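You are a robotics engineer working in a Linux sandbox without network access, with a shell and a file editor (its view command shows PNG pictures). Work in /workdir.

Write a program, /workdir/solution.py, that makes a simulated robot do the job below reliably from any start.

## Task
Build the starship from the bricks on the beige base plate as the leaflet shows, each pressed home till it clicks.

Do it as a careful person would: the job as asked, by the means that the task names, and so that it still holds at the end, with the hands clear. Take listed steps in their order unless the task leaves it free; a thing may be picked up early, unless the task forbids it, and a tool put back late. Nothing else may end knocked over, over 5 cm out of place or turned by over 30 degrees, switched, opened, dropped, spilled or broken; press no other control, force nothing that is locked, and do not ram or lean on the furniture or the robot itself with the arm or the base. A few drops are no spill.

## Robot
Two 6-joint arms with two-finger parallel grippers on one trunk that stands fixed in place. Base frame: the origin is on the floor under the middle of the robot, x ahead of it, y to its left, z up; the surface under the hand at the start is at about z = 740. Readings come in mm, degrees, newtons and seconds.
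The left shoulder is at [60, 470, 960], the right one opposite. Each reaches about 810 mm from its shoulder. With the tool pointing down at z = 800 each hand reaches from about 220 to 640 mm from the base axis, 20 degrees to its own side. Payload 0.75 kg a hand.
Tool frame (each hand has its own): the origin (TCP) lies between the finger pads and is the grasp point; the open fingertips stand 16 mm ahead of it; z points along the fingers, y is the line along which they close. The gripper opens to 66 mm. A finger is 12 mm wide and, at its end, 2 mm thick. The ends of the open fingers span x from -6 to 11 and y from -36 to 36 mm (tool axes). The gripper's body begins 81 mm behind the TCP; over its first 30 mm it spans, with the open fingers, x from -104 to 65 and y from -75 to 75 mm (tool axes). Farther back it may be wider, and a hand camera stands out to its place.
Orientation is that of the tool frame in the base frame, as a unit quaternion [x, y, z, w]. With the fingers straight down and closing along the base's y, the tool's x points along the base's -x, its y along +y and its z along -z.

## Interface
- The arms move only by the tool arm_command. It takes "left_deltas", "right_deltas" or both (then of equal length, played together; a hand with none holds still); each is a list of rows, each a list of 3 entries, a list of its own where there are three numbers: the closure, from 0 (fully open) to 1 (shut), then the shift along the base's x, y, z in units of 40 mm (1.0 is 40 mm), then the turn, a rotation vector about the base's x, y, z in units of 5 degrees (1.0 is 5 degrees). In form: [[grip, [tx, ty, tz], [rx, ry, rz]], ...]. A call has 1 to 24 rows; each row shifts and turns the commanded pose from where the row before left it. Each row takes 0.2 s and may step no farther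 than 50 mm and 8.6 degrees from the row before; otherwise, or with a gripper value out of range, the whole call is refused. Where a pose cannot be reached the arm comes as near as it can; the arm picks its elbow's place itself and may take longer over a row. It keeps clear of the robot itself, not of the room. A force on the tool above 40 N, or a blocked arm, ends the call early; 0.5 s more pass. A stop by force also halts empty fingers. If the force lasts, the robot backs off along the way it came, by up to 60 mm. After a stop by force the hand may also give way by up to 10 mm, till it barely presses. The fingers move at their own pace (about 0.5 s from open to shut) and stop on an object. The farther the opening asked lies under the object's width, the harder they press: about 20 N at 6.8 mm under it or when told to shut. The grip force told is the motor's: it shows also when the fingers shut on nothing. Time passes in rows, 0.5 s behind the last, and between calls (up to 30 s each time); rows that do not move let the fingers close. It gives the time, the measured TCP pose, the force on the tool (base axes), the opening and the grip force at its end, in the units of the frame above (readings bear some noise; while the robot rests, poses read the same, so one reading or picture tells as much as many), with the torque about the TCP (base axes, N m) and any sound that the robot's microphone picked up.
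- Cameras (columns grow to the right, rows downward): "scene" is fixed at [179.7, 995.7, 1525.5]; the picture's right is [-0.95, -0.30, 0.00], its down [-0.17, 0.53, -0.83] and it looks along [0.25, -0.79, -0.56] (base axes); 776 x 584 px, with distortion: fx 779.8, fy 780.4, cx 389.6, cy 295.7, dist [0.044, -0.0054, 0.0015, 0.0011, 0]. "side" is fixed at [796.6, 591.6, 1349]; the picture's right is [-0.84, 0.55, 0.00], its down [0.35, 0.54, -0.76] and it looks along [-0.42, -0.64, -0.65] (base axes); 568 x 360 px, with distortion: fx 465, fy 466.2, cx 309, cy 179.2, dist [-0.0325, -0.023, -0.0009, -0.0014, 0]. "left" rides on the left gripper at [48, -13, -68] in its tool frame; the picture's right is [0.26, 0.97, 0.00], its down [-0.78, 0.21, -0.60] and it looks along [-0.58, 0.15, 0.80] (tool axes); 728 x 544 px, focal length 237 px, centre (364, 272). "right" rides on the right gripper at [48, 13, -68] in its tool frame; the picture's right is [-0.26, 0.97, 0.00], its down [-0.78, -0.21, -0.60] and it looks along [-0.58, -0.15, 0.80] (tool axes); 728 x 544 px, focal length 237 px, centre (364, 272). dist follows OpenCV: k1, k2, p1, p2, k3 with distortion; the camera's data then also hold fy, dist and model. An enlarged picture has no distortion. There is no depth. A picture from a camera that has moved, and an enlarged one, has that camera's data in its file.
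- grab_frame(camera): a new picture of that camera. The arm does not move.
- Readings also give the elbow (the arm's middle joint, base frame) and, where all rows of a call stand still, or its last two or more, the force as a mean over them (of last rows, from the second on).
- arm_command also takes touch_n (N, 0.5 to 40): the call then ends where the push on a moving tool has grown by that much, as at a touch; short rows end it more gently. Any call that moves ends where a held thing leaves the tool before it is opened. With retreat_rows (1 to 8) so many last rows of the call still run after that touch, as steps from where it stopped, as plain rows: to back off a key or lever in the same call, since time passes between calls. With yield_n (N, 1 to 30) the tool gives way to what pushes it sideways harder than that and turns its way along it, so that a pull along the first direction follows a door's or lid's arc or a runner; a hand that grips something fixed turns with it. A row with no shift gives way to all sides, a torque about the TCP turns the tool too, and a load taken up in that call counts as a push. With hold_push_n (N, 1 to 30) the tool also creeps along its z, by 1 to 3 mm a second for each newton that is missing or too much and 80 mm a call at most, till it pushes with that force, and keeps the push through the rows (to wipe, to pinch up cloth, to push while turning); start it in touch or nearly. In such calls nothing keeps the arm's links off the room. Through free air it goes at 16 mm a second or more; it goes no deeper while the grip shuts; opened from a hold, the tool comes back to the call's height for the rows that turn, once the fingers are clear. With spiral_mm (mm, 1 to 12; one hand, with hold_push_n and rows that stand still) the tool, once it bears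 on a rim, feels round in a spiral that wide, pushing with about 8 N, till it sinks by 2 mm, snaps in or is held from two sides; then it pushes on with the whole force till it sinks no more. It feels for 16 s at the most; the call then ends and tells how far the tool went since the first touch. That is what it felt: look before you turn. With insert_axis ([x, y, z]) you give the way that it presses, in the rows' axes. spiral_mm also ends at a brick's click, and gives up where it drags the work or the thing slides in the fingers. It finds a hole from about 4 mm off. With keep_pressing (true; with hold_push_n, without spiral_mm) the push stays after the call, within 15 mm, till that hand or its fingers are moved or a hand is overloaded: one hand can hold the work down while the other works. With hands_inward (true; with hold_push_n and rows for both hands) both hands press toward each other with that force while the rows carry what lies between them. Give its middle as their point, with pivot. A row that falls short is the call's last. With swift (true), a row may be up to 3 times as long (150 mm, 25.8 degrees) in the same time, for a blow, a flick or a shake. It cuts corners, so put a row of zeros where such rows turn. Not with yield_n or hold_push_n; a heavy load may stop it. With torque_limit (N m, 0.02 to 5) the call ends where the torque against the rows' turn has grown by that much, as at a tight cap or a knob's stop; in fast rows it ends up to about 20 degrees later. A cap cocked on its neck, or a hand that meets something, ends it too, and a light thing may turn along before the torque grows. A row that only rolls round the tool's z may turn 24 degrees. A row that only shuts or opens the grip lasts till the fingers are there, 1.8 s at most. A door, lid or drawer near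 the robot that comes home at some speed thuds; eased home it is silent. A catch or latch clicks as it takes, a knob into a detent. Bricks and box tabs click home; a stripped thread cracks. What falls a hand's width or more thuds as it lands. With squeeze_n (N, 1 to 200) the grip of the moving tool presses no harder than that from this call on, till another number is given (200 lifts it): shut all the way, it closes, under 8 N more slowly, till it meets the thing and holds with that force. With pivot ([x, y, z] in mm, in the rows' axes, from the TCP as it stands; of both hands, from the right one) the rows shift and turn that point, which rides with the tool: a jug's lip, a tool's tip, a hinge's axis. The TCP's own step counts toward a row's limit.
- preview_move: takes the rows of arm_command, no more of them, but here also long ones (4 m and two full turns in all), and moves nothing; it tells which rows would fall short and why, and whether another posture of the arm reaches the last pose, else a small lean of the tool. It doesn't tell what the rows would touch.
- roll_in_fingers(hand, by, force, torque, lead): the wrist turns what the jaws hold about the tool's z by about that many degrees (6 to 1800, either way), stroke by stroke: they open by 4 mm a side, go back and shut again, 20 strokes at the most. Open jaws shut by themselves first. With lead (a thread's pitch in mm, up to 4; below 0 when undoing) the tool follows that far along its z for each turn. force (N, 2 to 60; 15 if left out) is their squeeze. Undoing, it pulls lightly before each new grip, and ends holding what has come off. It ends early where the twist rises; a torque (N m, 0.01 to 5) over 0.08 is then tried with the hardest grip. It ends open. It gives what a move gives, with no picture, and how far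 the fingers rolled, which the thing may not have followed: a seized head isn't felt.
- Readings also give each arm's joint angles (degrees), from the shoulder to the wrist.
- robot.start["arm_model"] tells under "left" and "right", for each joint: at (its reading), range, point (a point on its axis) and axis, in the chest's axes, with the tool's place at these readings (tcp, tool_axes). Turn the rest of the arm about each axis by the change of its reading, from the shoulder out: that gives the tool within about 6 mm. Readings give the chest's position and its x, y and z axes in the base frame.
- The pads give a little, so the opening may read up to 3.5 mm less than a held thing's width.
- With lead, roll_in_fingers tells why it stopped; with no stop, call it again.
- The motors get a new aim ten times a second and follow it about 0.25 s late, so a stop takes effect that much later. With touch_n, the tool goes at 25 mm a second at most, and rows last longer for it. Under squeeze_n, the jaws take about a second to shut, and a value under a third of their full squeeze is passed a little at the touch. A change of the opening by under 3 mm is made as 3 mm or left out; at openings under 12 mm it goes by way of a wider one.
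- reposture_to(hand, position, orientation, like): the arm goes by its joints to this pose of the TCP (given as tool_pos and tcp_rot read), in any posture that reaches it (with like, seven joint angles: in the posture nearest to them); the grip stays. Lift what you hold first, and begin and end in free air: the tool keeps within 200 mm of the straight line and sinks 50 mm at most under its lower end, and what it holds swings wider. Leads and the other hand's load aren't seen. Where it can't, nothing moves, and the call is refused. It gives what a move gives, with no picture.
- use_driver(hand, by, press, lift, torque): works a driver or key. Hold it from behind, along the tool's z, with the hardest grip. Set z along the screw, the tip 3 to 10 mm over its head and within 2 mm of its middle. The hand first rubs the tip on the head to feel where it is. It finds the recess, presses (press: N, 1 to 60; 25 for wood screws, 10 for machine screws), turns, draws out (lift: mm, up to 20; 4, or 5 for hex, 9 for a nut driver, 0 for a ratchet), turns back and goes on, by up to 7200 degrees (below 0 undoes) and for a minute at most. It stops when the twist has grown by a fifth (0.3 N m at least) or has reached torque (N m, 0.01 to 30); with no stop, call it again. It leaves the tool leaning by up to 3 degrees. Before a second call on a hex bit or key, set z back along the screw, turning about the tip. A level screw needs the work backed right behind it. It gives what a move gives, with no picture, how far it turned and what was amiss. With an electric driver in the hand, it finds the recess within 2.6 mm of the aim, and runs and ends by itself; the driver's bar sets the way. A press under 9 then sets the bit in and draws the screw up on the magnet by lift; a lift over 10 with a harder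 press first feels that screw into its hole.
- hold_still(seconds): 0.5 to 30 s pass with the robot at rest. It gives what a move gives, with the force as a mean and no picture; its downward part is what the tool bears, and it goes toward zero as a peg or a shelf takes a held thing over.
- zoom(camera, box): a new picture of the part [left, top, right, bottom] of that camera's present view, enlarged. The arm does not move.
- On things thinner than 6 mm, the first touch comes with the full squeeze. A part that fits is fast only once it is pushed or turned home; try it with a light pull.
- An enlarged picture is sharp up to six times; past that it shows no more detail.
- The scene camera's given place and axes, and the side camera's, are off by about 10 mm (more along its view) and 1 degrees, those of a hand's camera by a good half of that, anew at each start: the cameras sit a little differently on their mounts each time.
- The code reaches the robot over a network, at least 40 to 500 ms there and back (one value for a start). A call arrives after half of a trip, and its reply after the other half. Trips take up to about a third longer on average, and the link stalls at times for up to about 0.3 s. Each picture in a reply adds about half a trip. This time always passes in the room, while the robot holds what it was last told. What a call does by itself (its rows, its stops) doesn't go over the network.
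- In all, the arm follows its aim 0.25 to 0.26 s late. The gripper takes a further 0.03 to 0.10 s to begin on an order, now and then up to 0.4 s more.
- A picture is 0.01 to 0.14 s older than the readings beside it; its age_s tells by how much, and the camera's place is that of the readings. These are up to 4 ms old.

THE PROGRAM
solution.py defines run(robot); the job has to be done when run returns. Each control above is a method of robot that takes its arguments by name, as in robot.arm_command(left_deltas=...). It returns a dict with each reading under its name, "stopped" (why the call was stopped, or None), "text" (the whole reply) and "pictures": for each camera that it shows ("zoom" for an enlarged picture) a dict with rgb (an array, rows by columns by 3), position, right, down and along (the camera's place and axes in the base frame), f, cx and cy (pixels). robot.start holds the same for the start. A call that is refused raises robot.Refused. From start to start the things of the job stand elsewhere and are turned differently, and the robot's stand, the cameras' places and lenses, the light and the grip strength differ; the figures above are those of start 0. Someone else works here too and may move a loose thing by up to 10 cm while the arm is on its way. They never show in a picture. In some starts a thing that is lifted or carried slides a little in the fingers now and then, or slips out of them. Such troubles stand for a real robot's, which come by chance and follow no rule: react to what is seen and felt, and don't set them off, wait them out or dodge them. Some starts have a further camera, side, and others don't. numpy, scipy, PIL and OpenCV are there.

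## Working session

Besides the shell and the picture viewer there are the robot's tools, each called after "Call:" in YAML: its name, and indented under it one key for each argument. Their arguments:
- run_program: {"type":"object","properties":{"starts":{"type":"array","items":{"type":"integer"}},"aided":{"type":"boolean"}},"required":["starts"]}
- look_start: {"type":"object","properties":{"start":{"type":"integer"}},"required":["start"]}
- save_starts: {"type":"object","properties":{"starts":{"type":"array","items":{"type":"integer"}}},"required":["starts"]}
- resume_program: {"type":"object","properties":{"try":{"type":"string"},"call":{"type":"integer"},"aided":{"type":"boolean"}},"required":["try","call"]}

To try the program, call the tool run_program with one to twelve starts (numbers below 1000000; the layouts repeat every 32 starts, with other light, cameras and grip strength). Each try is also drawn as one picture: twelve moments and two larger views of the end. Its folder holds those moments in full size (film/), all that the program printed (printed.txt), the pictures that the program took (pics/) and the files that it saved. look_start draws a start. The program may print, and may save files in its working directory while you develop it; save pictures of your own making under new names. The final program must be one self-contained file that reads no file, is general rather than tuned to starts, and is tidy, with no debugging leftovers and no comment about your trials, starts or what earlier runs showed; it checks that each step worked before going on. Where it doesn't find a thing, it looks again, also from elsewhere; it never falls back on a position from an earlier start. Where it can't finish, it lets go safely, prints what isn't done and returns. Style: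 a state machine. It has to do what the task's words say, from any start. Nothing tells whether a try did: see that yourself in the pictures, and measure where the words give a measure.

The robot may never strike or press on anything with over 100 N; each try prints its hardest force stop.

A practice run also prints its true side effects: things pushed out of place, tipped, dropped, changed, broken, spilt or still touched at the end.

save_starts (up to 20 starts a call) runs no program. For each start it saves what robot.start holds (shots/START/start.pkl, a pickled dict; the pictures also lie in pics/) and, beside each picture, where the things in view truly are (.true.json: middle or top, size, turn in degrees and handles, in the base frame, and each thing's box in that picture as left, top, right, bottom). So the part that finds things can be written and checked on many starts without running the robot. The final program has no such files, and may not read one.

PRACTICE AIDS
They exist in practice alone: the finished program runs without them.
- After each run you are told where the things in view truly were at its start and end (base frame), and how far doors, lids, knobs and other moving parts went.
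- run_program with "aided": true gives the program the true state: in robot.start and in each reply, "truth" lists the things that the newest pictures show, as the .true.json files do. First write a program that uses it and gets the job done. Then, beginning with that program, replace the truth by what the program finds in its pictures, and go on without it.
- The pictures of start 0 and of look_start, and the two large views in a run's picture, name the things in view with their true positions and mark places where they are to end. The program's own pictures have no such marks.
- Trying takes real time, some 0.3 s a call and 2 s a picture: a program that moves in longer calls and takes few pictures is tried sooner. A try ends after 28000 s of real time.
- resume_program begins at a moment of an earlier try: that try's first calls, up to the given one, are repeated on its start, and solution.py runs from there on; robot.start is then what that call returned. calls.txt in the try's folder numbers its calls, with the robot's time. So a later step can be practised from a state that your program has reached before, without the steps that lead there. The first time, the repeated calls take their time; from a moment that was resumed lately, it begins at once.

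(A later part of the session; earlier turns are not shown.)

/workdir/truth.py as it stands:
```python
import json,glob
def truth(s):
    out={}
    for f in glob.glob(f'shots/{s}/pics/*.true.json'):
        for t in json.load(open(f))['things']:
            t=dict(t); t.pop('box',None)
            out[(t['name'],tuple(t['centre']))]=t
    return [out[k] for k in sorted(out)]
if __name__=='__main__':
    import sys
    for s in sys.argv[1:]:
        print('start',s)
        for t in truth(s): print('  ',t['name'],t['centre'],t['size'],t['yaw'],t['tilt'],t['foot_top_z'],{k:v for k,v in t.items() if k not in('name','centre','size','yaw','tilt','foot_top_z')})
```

```bash
cd /workdir; ls runs/003_start6 runs/003_start6/pics; cat runs/003_start6/calls.txt; python3 - <<'E'
import re
t=open('runs/003_start6/printed.txt').read()
for l in t.split('\n'):
    print(l[:700])
E
```

```text
runs/003_start6:
calls.txt
film
film.png
pics
printed.txt
solution.py

runs/003_start6/pics:
000_left.json
000_left.png
000_right.json
000_right.png
000_scene.json
000_scene.png
000_side.json
000_side.png
001_zoom.json
001_zoom.png
002_zoom.json
002_zoom.png
003_zoom.json
003_zoom.png
004_zoom.json
004_zoom.png
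005_zoom.json
005_zoom.png
006_zoom.json
006_zoom.png
007_zoom.json
007_zoom.png
008_zoom.json
008_zoom.png
009_zoom.json
009_zoom.png
010_zoom.json
010_zoom.png
011_zoom.json
011_zoom.png
012_zoom.json
012_zoom.png
014_left.json
014_left.png
1 0.1 s zoom
2 0.2 s zoom
3 0.3 s zoom
4 0.4 s zoom
5 0.5 s zoom
6 0.6 s zoom
7 0.7 s zoom
8 0.7 s zoom
9 0.8 s zoom
10 0.9 s zoom
11 1.0 s zoom
12 1.1 s zoom
13 1.9 s arm_command
14 2.0 s grab_frame
15 2.1 s preview_move
16 3.1 s hold_still
[{'name': 'beige base plate', 'centre': [462.0, -41.0, 751.0], 'size': [112.0, 112.0, 5.0], 'yaw': -88.0, 'tilt': 0, 'foot_top_z': [749.0, 754.0]}, {'name': 'dark grey two-by-four brick', 'centre': [351.0, 30.0, 755.0], 'size': [32.0, 16.0, 11.0], 'yaw': 168.0, 'tilt': 0, 'foot_top_z': [749.0, 760.0]}, {'name': 'dark grey two-by-four brick', 'centre': [304.0, -25.0, 746.0], 'size': [32.0, 16.0, 11.0], 'yaw': 137.0, 'tilt': 0, 'foot_top_z': [740.0, 751.0]}, {'name': 'white two-by-three sloped brick', 'centre': [282.0, -96.0, 746.0], 'size': [24.0, 16.0, 11.0], 'yaw': -95.0, 'tilt': 0, 'foot_top_z': [740.0, 751.0]}, {'name': 'white two-by-four brick', 'centre': [429.0, -128.0, 755.0], 'size': 
2.09 times; it has an f, cx and cy of its own
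{'position': array([ 143.5,  818.1, 1058.1]), 'right': array([-0.9364, -0.3508,  0.    ]), 'down': array([-0.0862,  0.23  , -0.9694]), 'along': array([ 0.3401, -0.9078, -0.2456]), 'f': 1628.6, 'cx': 819.6, 'cy': 386.9, 'age_s': 0.027, 'rgb': (584, 776, 3)}
2.47 times; it has an f, cx and cy of its own
{'position': array([ 286.5,  101.5, 1045.4]), 'right': array([-0.2519,  0.9676,  0.017 ]), 'down': array([0.7812, 0.1929, 0.5938]), 'along': array([ 0.5713,  0.1628, -0.8045]), 'f': 586.6, 'cx': 571.7, 'cy': -69.2, 'age_s': 0.04, 'rgb': (544, 728, 3)}
6.05 times; it has an f, cx and cy of its own
{'position': array([ 286.5,  101.5, 1045.4]), 'right': array([-0.2518,  0.9676,  0.017 ]), 'down': array([0.7812, 0.1929, 0.5938]), 'along': array([ 0.5713,  0.1628, -0.8045]), 'f': 1434.0, 'cx': 388.2, 'cy': 1039.6, 'age_s': 0.039, 'rgb': (544, 728, 3)}
time: 1.9
left_tool_pos: [351.7, 116.9, 978.7]
left_tcp_rot: [0.0, 1.0, 0.007, -0.003]
left_force: [-3.1, 4.1, -1.9]
left_ft_torque: [-0.13, -0.01, 0.0]
left_grip_width: 66.1
left_grip_force: 0.2
left_joint angles: [50.5, 21.1, 0.0, 76.5, -0.2, 83.3, 50.5]
left_elbow: [164.1, 344.1, 1218.0]
right_tool_pos: [359.7, -210.9, 1009.5]
right_tcp_rot: [-0.002, 1.0, -0.005, -0.005]
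right_force: [0.7, 0.3, -0.1]
right_ft_torque: [-0.04, 0.0, 0.01]
right_grip_width: 66.1
right_grip_force: 0.0
right_joint angles: [40.9, 8.2, 0.0, 89.2, 0.0, 83.5, 40.6]
right_elbow: [137.1, -403.1, 1248.0]
left joints allow a turn about the tool's z of: [220.0, -120.0]
chest position: [-0.0, -0.2, 960.0]
chest axes: [[1.0, 0.0, 0.0], [0.0, 1.0, 0.0], [0.0, 0.0, 1.0]]
dict_keys(['stopped', 'text', 'time', 'left_tool_pos', 'left_tcp_rot', 'left_force', 'left_ft_torque', 'left_grip_width', 'left_grip_force', 'left_joint angles', 'left_elbow', 'right_tool_pos', 'right_tcp_rot', 'right_force', 'right_ft_torque', 'right_grip_width', 'right_grip_force', 'right_joint angles', 'right_elbow', "left joints allow a turn about the tool's z of", 'chest position', 'chest axes', 'truth', 'pictures']) dict_keys([])
taken
dict_keys(['stopped', 'text', 'taken', 'truth', 'pictures']) dict_keys(['left'])
{'stopped': None, 'text': 'left hand would fall short: row 2 (row 2: the arm is stretched; short by 676.0 mm and 0.0 degrees; no clear posture reaches the last pose from here)', 'left hand would fall short': 'row 2 (row 2: the arm is stretched; short by 676.0 mm and 0.0 degrees; no clear posture reaches the last pose from here)', 'truth': [{'name': 'beige base plate', 'centre': [462.0, -41.0, 751.0], 'size': [112.0, 112.0, 5.0], 'yaw': -88.0, 'tilt': 0, 'foot_top_z': [749.0, 754.0]}, {'name': 'dark grey two-by-four brick', 'centre': [351.0, 30.0, 755.0], 'size': [32.0, 16.0, 11.0], 'yaw': 168.0, 'tilt': 0, 'foot_top_z': [749.0, 760.0]}, {'name': 'dark grey two-by-four brick', 'centre': [304.
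{'stopped': None, 'text': 'time: 3.1\nleft_tool_pos: [352.0, 116.5, 978.8]\nleft_tcp_rot: [0.0, 1.0, 0.007, -0.003]\nleft_force: [-3.8, 3.8, -0.8]\nleft_mean force: [-3.84, 4.61, -1.86]\nleft_ft_torque: [-0.08, -0.05, -0.02]\nleft_grip_width: 66.1\nleft_grip_force: 0.1\nleft_joint angles: [50.5, 21.2, 0.0, 76.3, -0.2, 83.3, 50.5]\nleft_elbow: [164.1, 343.1, 1218.0]\nright_tool_pos: [359.7, -211.0, 1009.5]\nright_tcp_rot: [-0.002, 1.0, -0.005, -0.005]\nright_force: [0.3, 0.2, 0.6]\nright_mean force: [0.36, 0.7, 0.14]\nright_ft_torque: [0.0, -0.03, 0.01]\nright_grip_width: 66.1\nright_grip_force: 0.0\nright_joint angles: [40.9, 8.2, 0.0, 89.3, 0.0, 83.5, 40.6]\nright_elbow: [137.1, -403.1, 124
['Refused', 'start']
```

View /workdir/runs/003_start6/pics/001_zoom.png

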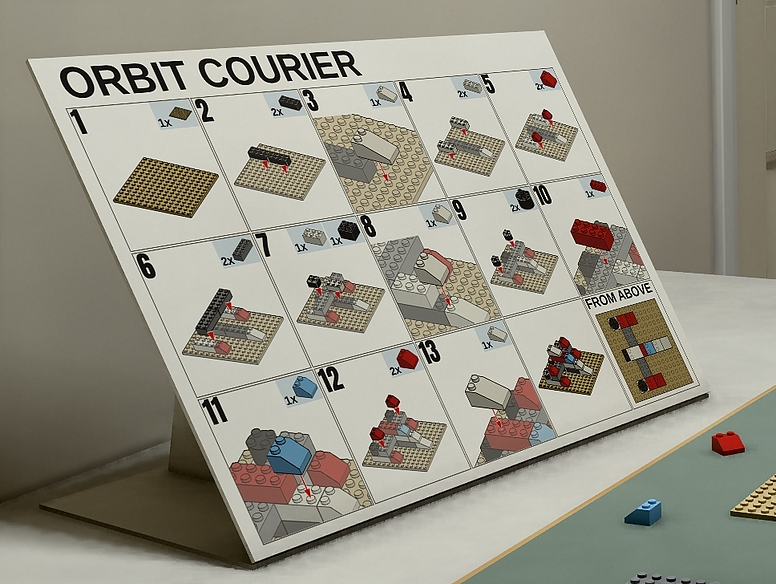

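View /workdir/runs/003_start6/pics/012_zoom.png

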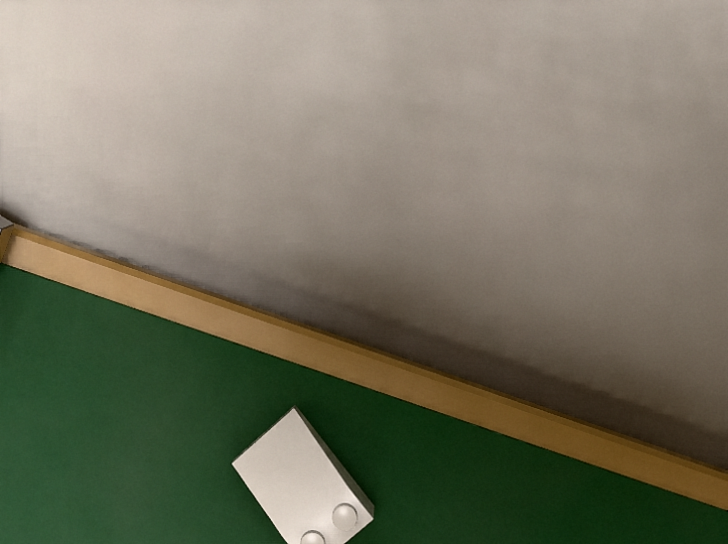

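View /workdir/runs/003_start6/pics/010_zoom.png

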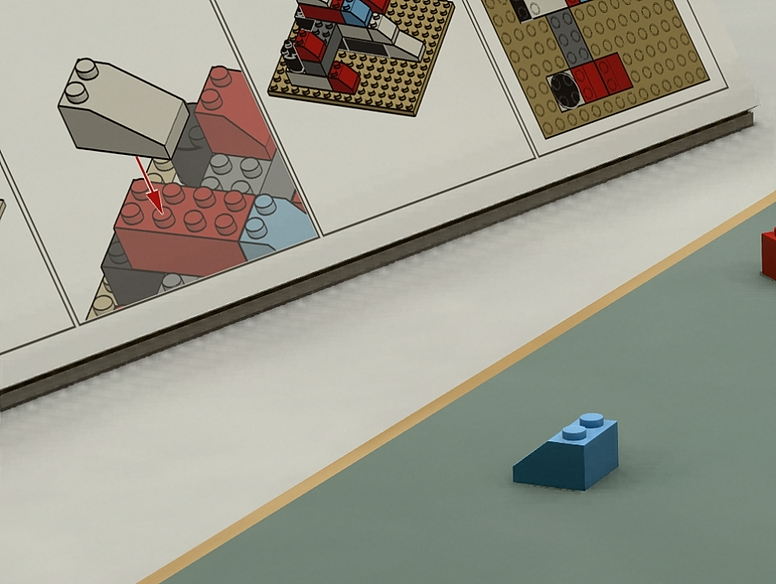

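```bash
cd /workdir; cat > solution.py <<'E'
import numpy as np, pickle
def run(robot):
    for y in range(130,380,70):
        for x in range(10,330,90):
            r=robot.zoom(camera='scene',box=[x,y,x+110,y+83])
E
```

```text
(no output)
```

Call:
run_program:
  starts: [6]

```text
start 6: the program ran to its end; ended at 2 s after 16 calls; force stops 0; side effects: none; picture: runs/004_start6/film.png
truly, at the start (base frame, mm): beige base plate middle [462.0, -41.0, 751.0], turned -88.0 degrees; dark grey two-by-four brick middle [351.0, 30.0, 755.0], turned 168.0 degrees; dark grey two-by-four brick middle [304.0, -25.0, 746.0], turned 137.0 degrees; white two-by-three sloped brick middle [282.0, -96.0, 746.0], turned -95.0 degrees; white two-by-four brick middle [429.0, -128.0, 755.0], turned 148.0 degrees; white two-by-four brick middle [577.0, -314.0, 755.0], turned 68.0 degrees; red two-by-two sloped brick middle [429.0, 124.0, 755.0], turned -92.0 degrees; red two-by-two sloped brick middle [569.0, -98.0, 755.0], turned 144.0 degrees; grey two-by-six brick middle [500.0, -217.0, 755.0], turned 46.0 degrees; grey two-by-six brick middle [488.0, 145.0, 755.0], turned 2.0 degrees; black two-by-two brick middle [427.0, 171.0, 755.0], turned -90.0 degrees; white two-by-three brick middle [425.0, -338.0, 755.0], turned -131.0 degrees; white two-by-two sloped brick middle [297.0, 237.0, 746.0], turned -52.0 degrees; black round brick middle [446.0, -421.0, 746.0], turned 35.0 degrees; black round brick middle [480.0, 188.0, 755.0], turned 95.0 degrees; red two-by-four brick middle [515.0, 318.0, 746.0], turned -69.0 degrees
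truly, at the end (base frame, mm): beige base plate middle [462.0, -41.0, 751.0], turned -88.0 degrees; dark grey two-by-four brick middle [351.0, 30.0, 755.0], turned 168.0 degrees; dark grey two-by-four brick middle [304.0, -25.0, 746.0], turned 137.0 degrees; white two-by-three sloped brick middle [282.0, -96.0, 746.0], turned -95.0 degrees; white two-by-four brick middle [429.0, -128.0, 755.0], turned 148.0 degrees; white two-by-four brick middle [577.0, -314.0, 755.0], turned 68.0 degrees; red two-by-two sloped brick middle [429.0, 124.0, 755.0], turned -92.0 degrees; red two-by-two sloped brick middle [569.0, -98.0, 755.0], turned 144.0 degrees; grey two-by-six brick middle [500.0, -217.0, 755.0], turned 46.0 degrees; grey two-by-six brick middle [488.0, 145.0, 755.0], turned 2.0 degrees; black two-by-two brick middle [427.0, 171.0, 755.0], turned -90.0 degrees; white two-by-three brick middle [425.0, -338.0, 755.0], turned -131.0 degrees; white two-by-two sloped brick middle [297.0, 237.0, 746.0], turned -52.0 degrees; black round brick middle [446.0, -421.0, 746.0], turned 35.0 degrees; black round brick middle [480.0, 188.0, 755.0], turned 95.0 degrees; red two-by-four brick middle [515.0, 318.0, 746.0], turned -69.0 degrees
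```

```bash
cd /workdir; cat > /tmp/mos.py <<'E'
import cv2, json, numpy as np, glob
j=json.load(open('runs/003_start6/pics/001_zoom.json'))
K=lambda j: np.array([[j['f'],0,j['cx']],[0,j['f'],j['cy']],[0,0,1]])
src=np.float32([[27,57],[545,31],[710,393],[255,562]])
W,H=4200,2970
Hm=cv2.getPerspectiveTransform(src,np.float32([[0,0],[W,0],[W,H],[0,H]]))@K(j)
acc=np.zeros((H,W,3),np.float32); w=np.zeros((H,W),np.float32)
for f in sorted(glob.glob('runs/004_start6/pics/*zoom.png')):
    im=cv2.imread(f); jj=json.load(open(f[:-3]+'json'))
    M=Hm@np.linalg.inv(K(jj))
    m=np.zeros(im.shape[:2],np.uint8); m[1:-1,1:-1]=1; m=cv2.distanceTransform(m,cv2.DIST_L2,3)**4
    ww=cv2.warpPerspective(m,M,(W,H)); acc+=cv2.warpPerspective(im,M,(W,H),flags=cv2.INTER_CUBIC)*ww[...,None]; w+=ww
o=(acc/(w[...,None]+1e-6)).astype(np.uint8)
cv2.imwrite('leaflet.png',o); cv2.imwrite('/tmp/l.png',cv2.resize(o,None,fx=.45,fy=.45,interpolation=cv2.INTER_AREA))
E
python3 /tmp/mos.py
```

```text
(no output)
```

View /tmp/l.png

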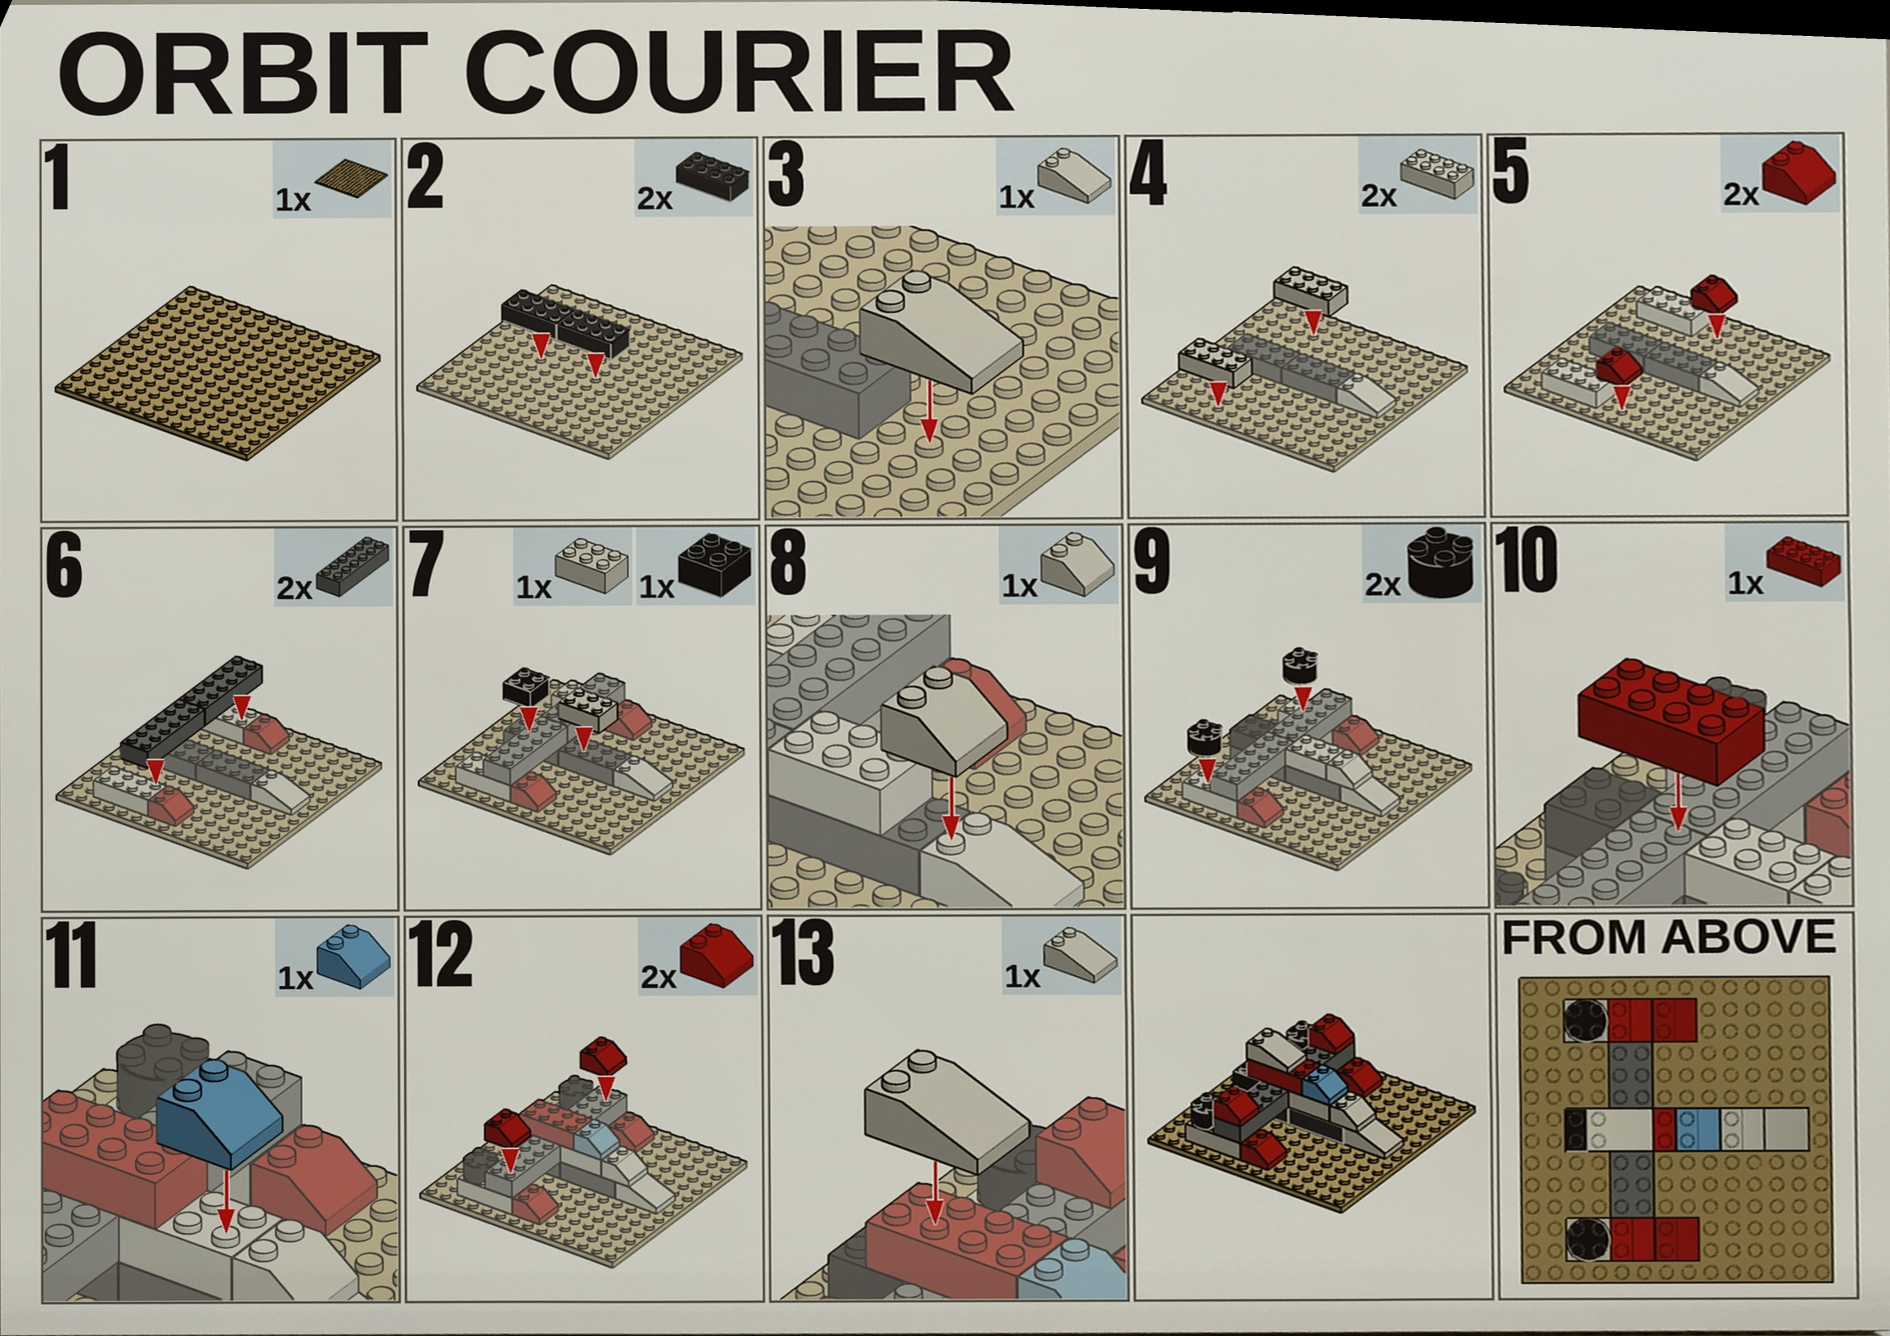

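```bash
cd /workdir; python3 - <<'E'
import cv2, pickle, numpy as np
from truth import truth
im=cv2.imread('leaflet.png'); cv2.imwrite('/tmp/l2.png',cv2.resize(im[2020:2900,2500:4150],None,fx=1,fy=1))
for s in range(32):
    st=pickle.load(open(f'shots/{s}/start.pkl','rb'))
    T=truth(s); p=[t for t in T if 'base' in t['name']][0]
    sh={h:np.array(st['arm_model'][h]['point'][1])+st['chest position'] for h in('left','right')}
    d=lambda c,h: np.hypot(*(np.array(c[:2])-sh[h][:2]))
    far=sorted([round(min(d(t['centre'],'left'),d(t['centre'],'right'))) for t in T if 'base' not in t['name']])
    print(s,sh['left'],sh['right'],'plate',p['centre'],p['yaw'],round(d(p['centre'],'left')),round(d(p['centre'],'right')),far[:2],far[-3:],list(st['pictures']),st['pictures']['left']['rgb'].shape,st['pictures']['left']['f'],st['pictures']['scene']['position'])
E
```

```text
0 [ 59.9 470.  959.8] [  59.9 -470.   959.8] plate [450.0, 104.0, 751.0] 63.0 535 694 [307, 361] [601, 607, 702] ['scene', 'right', 'left', 'side'] (544, 728, 3) 237.2 [ 179.7  995.7 1525.5]
1 [ 59.9 470.3 960. ] [  59.9 -469.7  960. ] plate [451.0, 19.0, 751.0] 87.0 597 626 [384, 392] [598, 607, 707] ['scene', 'right', 'left', 'side'] (544, 728, 3) 237.2 [ 334.2  865.  1244.9]
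2 [ 59.9 469.9 959.9] [  59.9 -470.1  959.9] plate [504.0, 32.0, 751.0] -106.0 624 670 [380, 387] [687, 689, 706] ['scene', 'right', 'left', 'side'] (544, 728, 3) 237.2 [ 190.7 -591.  1583.3]
3 [ 60.1 470.  960. ] [  60.1 -470.   960. ] plate [485.0, -82.0, 751.0] -76.0 697 575 [264, 330] [582, 600, 641] ['scene', 'right', 'left', 'side'] (544, 728, 3) 237.2 [  45.7  742.4 1154.5]
4 [ 60.  470.1 959.8] [  60.  -469.9  959.8] plate [474.0, -28.0, 751.0] -88.0 648 606 [382, 385] [570, 622, 630] ['scene', 'right', 'left', 'side'] (544, 728, 3) 237.2 [ 247.3 -679.5 1418.5]
5 [ 60.  470.  960.1] [  60.  -470.   960.1] plate [518.0, -42.0, 751.0] -110.0 687 627 [268, 329] [524, 549, 563] ['scene', 'right', 'left', 'side'] (544, 728, 3) 237.2 [ 146.3 -968.4 1643.7]
6 [ 60.  469.8 960. ] [  60.  -470.2  960. ] plate [462.0, -41.0, 751.0] -88.0 650 588 [332, 388] [537, 540, 631] ['scene', 'right', 'left', 'side'] (544, 728, 3) 237.2 [ 143.5  818.1 1058.1]
7 [ 60.2 469.9 960.1] [  60.2 -470.1  960.1] plate [462.0, -40.0, 751.0] -88.0 649 589 [381, 439] [549, 550, 597] ['scene', 'right', 'left', 'side'] (544, 728, 3) 237.2 [  75.6  757.6 1052. ]
8 [ 60.  469.9 960. ] [  60.  -470.1  960. ] plate [442.0, -139.0, 751.0] -170.0 719 506 [331, 370] [618, 634, 646] ['scene', 'right', 'left', 'side'] (544, 728, 3) 237.2 [  31.  -814.7 1348.1]
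9 [ 60.1 470.1 960.2] [  60.1 -469.9  960.2] plate [471.0, -144.0, 751.0] -85.0 739 524 [316, 356] [636, 642, 666] ['scene', 'right', 'left', 'side'] (544, 728, 3) 237.2 [  53.6 -876.3 1368.7]
10 [ 60.  470.  959.9] [  60.  -470.   959.9] plate [506.0, -75.0, 751.0] -87.0 704 596 [266, 266] [547, 582, 650] ['scene', 'right', 'left', 'side'] (544, 728, 3) 237.2 [ 578.4 -551.6 1593.1]
11 [ 60.1 470.  960. ] [  60.1 -470.   960. ] plate [480.0, -116.0, 751.0] -46.0 721 549 [316, 330] [619, 678, 685] ['scene', 'right', 'left', 'side'] (544, 728, 3) 237.2 [ 736.1  507.5 1477.3]
12 [ 60.1 469.9 960.1] [  60.1 -470.1  960.1] plate [465.0, -85.0, 751.0] -88.0 687 559 [282, 300] [576, 591, 623] ['scene', 'right', 'left', 'side'] (544, 728, 3) 237.2 [ 709.2  539.1 1449.6]
13 [ 60.  470.1 960. ] [  60.  -469.9  960. ] plate [467.0, -60.0, 751.0] -102.0 668 578 [277, 306] [601, 655, 704] ['scene', 'right', 'left', 'side'] (544, 728, 3) 237.2 [ 708.5 -454.5 1616. ]
14 [ 60.1 470.1 959.9] [  60.1 -469.9  959.9] plate [462.0, 59.0, 751.0] -88.0 575 664 [346, 353] [621, 623, 686] ['scene', 'right', 'left', 'side'] (544, 728, 3) 237.2 [  51.5  829.3 1068.5]
15 [ 59.9 469.9 960.2] [  59.9 -470.1  960.2] plate [504.0, -76.0, 751.0] 81.0 704 594 [322, 327] [506, 528, 549] ['scene', 'right', 'left', 'side'] (544, 728, 3) 237.2 [ 118.8 -762.2 1348.4]
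16 [ 60.  470.2 960. ] [  60.  -469.8  960. ] plate [488.0, -48.0, 751.0] -90.0 672 601 [361, 386] [582, 609, 656] ['scene', 'right', 'left', 'side'] (544, 728, 3) 237.2 [ 217.  -515.1 1583.8]
17 [ 60.  470.1 959.9] [  60.  -469.9  959.9] plate [509.0, -96.0, 751.0] -138.0 723 584 [397, 421] [671, 703, 730] ['scene', 'right', 'left', 'side'] (544, 728, 3) 237.2 [ 296.2  647.4 1431. ]
18 [ 60.2 469.9 960. ] [  60.2 -470.1  960. ] plate [527.0, -29.0, 751.0] 88.0 683 642 [336, 383] [545, 601, 647] ['scene', 'right', 'left', 'side'] (544, 728, 3) 237.2 [ 151.7 -606.2 1519.5]
19 [ 59.8 470.1 960. ] [  59.8 -469.9  960. ] plate [454.0, -1.0, 751.0] 74.0 614 613 [263, 346] [549, 554, 661] ['scene', 'right', 'left', 'side'] (544, 728, 3) 237.2 [ 614.9  626.4 1421.1]
20 [ 60.  470.1 960. ] [  60.  -469.9  960. ] plate [520.0, -45.0, 751.0] -89.0 691 626 [392, 452] [625, 661, 705] ['scene', 'right', 'left', 'side'] (544, 728, 3) 237.2 [ 249.7  594.9 1490.3]
21 [ 59.9 470.1 960. ] [  59.9 -469.9  960. ] plate [425.0, 204.0, 751.0] -157.0 452 766 [364, 378] [600, 601, 613] ['scene', 'right', 'left', 'side'] (544, 728, 3) 237.2 [ 178.4  928.1 1439.6]
22 [ 59.8 470.  960.2] [  59.8 -470.   960.2] plate [514.0, -92.0, 751.0] -179.0 723 591 [286, 369] [607, 618, 628] ['scene', 'right', 'left', 'side'] (544, 728, 3) 237.2 [ 201.9  424.6 1536.7]
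23 [ 60.  469.8 960.2] [  60.  -470.2  960.2] plate [462.0, 60.0, 751.0] -88.0 574 665 [404, 414] [643, 654, 658] ['scene', 'right', 'left', 'side'] (544, 728, 3) 237.2 [ 153.5  892.3 1109.1]
24 [ 60.  470.  960.1] [  60.  -470.   960.1] plate [518.0, -70.0, 751.0] -44.0 708 608 [285, 312] [582, 589, 600] ['scene', 'right', 'left', 'side'] (544, 728, 3) 237.2 [ 167.4  793.  1053.5]
25 [ 59.8 469.9 960. ] [  59.8 -470.1  960. ] plate [444.0, -18.0, 751.0] 82.0 621 593 [280, 307] [631, 637, 655] ['scene', 'right', 'left', 'side'] (544, 728, 3) 237.2 [  94.3  798.7 1218.2]
26 [ 59.9 470.  960.1] [  59.9 -470.   960.1] plate [447.0, 68.0, 751.0] 176.0 558 663 [378, 382] [613, 614, 693] ['scene', 'right', 'left', 'side'] (544, 728, 3) 237.2 [ 284.4  770.  1380.1]
27 [ 59.9 470.1 959.9] [  59.9 -469.9  959.9] plate [506.0, -110.0, 751.0] -169.0 732 573 [293, 353] [588, 638, 689] ['scene', 'right', 'left', 'side'] (544, 728, 3) 237.2 [ 166.9 -882.2 1100.7]
28 [ 60.  470.2 960. ] [  60.  -469.8  960. ] plate [561.0, -96.0, 751.0] 160.0 756 625 [396, 406] [626, 637, 653] ['scene', 'right', 'left', 'side'] (544, 728, 3) 237.2 [ 251.1  463.3 1475.3]
29 [ 60.2 470.2 960. ] [  60.2 -469.8  960. ] plate [462.0, -40.0, 751.0] -88.0 649 588 [297, 306] [572, 631, 636] ['scene', 'right', 'left', 'side'] (544, 728, 3) 237.2 [ 204.   792.4 1153.9]
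30 [ 59.9 469.9 960.2] [  59.9 -470.1  960.2] plate [462.0, 9.0, 751.0] -88.0 612 625 [334, 369] [527, 567, 626] ['scene', 'right', 'left', 'side'] (544, 728, 3) 237.2 [ 139.1 -768.6 1349.5]
31 [ 59.8 469.9 960.1] [  59.8 -470.1  960.1] plate [473.0, -103.0, 751.0] 7.0 706 553 [245, 257] [579, 640, 684] ['scene', 'right', 'left', 'side'] (544, 728, 3) 237.2 [  79.7 -900.2 1159.7]
```

View /tmp/l2.png

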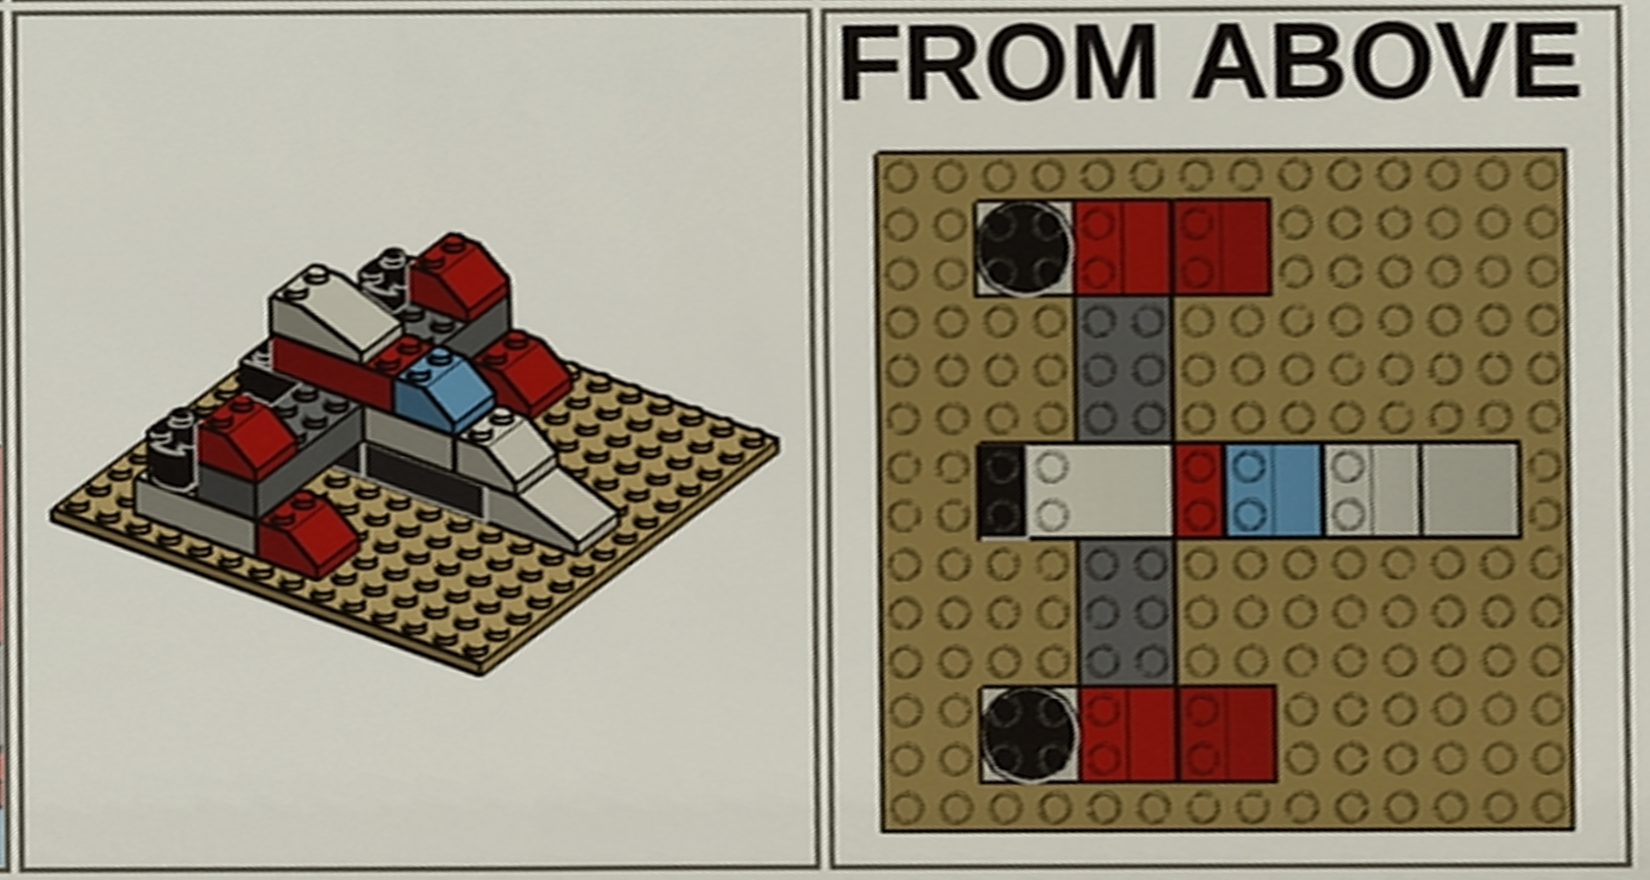

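```bash
mkdir -p /workdir/dev && cd /workdir && cat > dev/base0.py <<'E'
import time, pickle
import numpy as np, cv2
from scipy.spatial.transform import Rotation as Rot
np.set_printoptions(precision=2,suppress=True,linewidth=150)
def rotv(v): return Rot.from_rotvec(v).as_matrix()
def logr(R): return Rot.from_matrix(R).as_rotvec()
def pose(R,p):
    T=np.eye(4); T[:3,:3]=R; T[:3,3]=p; return T
def toolR(heading,tilt=0):
    h=np.radians(heading)
    return rotv([0,0,h])@rotv([0,-np.radians(tilt),0])@np.diag([-1.,1,-1])
class Arm:
    def __init__(s,robot,side):
        s.r=robot; s.side=side; s.last=robot.start; s.cmd=s.read(); s.grip=0.; s.log=[]
    def read(s):
        return pose(Rot.from_quat(s.last[s.side+'_tcp_rot']).as_matrix(),s.last[s.side+'_tool_pos'])
    def rows(s,rows,**kw):
        t=time.time()
        s.last=s.r.arm_command(**{s.side+'_deltas':rows},**kw)
        s.dt=time.time()-t
        return s.last
    def go(s,T,grip=None,step=40,still=0,**kw):
        if grip is not None: s.grip=grip
        d=T[:3,3]-s.cmd[:3,3]; w=np.degrees(logr(T[:3,:3]@s.cmd[:3,:3].T))
        n=max(1,int(np.ceil(max(np.linalg.norm(d)/step,np.linalg.norm(w)/8))))
        rows=[[s.grip,list(d/n/40),list(w/n/5)]]*n+[[s.grip,[0,0,0],[0,0,0]]]*still
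        while rows:
            s.rows(rows[:24],**kw); rows=rows[24:]
        s.cmd=T.copy()
        return s.last
    def shift(s,d,**kw):
        T=s.cmd.copy(); T[:3,3]+=d; return s.go(T,**kw)
    def show(s,tag=''):
        T=s.read(); L=s.last; h=s.side
        print(tag,'t',L['time'],'pos',T[:3,3],'err',T[:3,3]-s.cmd[:3,3],np.degrees(logr(T[:3,:3]@s.cmd[:3,:3].T)),'F',L[h+'_force'],'w',L[h+'_grip_width'],L[h+'_grip_force'],'q',L[h+'_joint angles'],L['stopped'],{k:v for k,v in L.items() if not k.startswith(('left','right','chest','te','ti','tr','pic','stop'))},'dt %.2f'%s.dt)
    def zoom(s,box,tag=''):
        t=time.time()
        r=s.r.zoom(camera=s.side,box=[int(b) for b in box]) if box is not None else s.r.grab_frame(camera=s.side)
        p=dict(list(r['pictures'].values())[0]); p.pop('rgb')
        s.log.append(dict(tag=tag,cmd=s.cmd.copy(),last={k:v for k,v in s.last.items() if k not in('pictures','text')},cam=p))
        print('pic',tag,'dt %.2f'%(time.time()-t))
        return list(r['pictures'].values())[0]
    def save(s): pickle.dump(s.log,open(s.side+'_log.pkl','wb'))
E
cat dev/base0.py > solution.py; cat >> solution.py <<'E'
def run(robot):
    t=time.time(); a=np.random.rand(500,500); [a@a for _ in range(20)]; print('cpu',time.time()-t, time.time())
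    a=Arm(robot,'right')
    P=[t for t in robot.start['truth'] if 'base' in t['name']][0]['centre']
    hd=np.degrees(np.arctan2(P[1]+470,P[0]-60))
    b=Arm(robot,'left'); b.go(pose(toolR(0),[300,330,1000])); b.show('left away')
    a.go(pose(toolR(hd,10),[P[0],P[1],830])); a.show('above')
    a.zoom(None,'above')
    for i in range(2): a.shift([0,0,0]); a.show('zero')
    a.go(pose(toolR(hd,10),[P[0],P[1],795]),grip=0.6); a.show('low')
    a.zoom(None,'low')
    B=[244,182,484,362]
    a.zoom(B,'low')
    for ax in range(3):
        for sg in (1,-1):
            for i in range(6):
                d=np.zeros(3); d[ax]=sg*1.0
                a.shift(d); a.show(f'step {ax} {sg}')
            a.zoom(B,f'step {ax} {sg}')
    a.shift([0,0,0],grip=1,still=3); a.show('shut'); a.zoom(B,'shut')
    a.save(); print(time.time())
E
```

```text
(no output)
```

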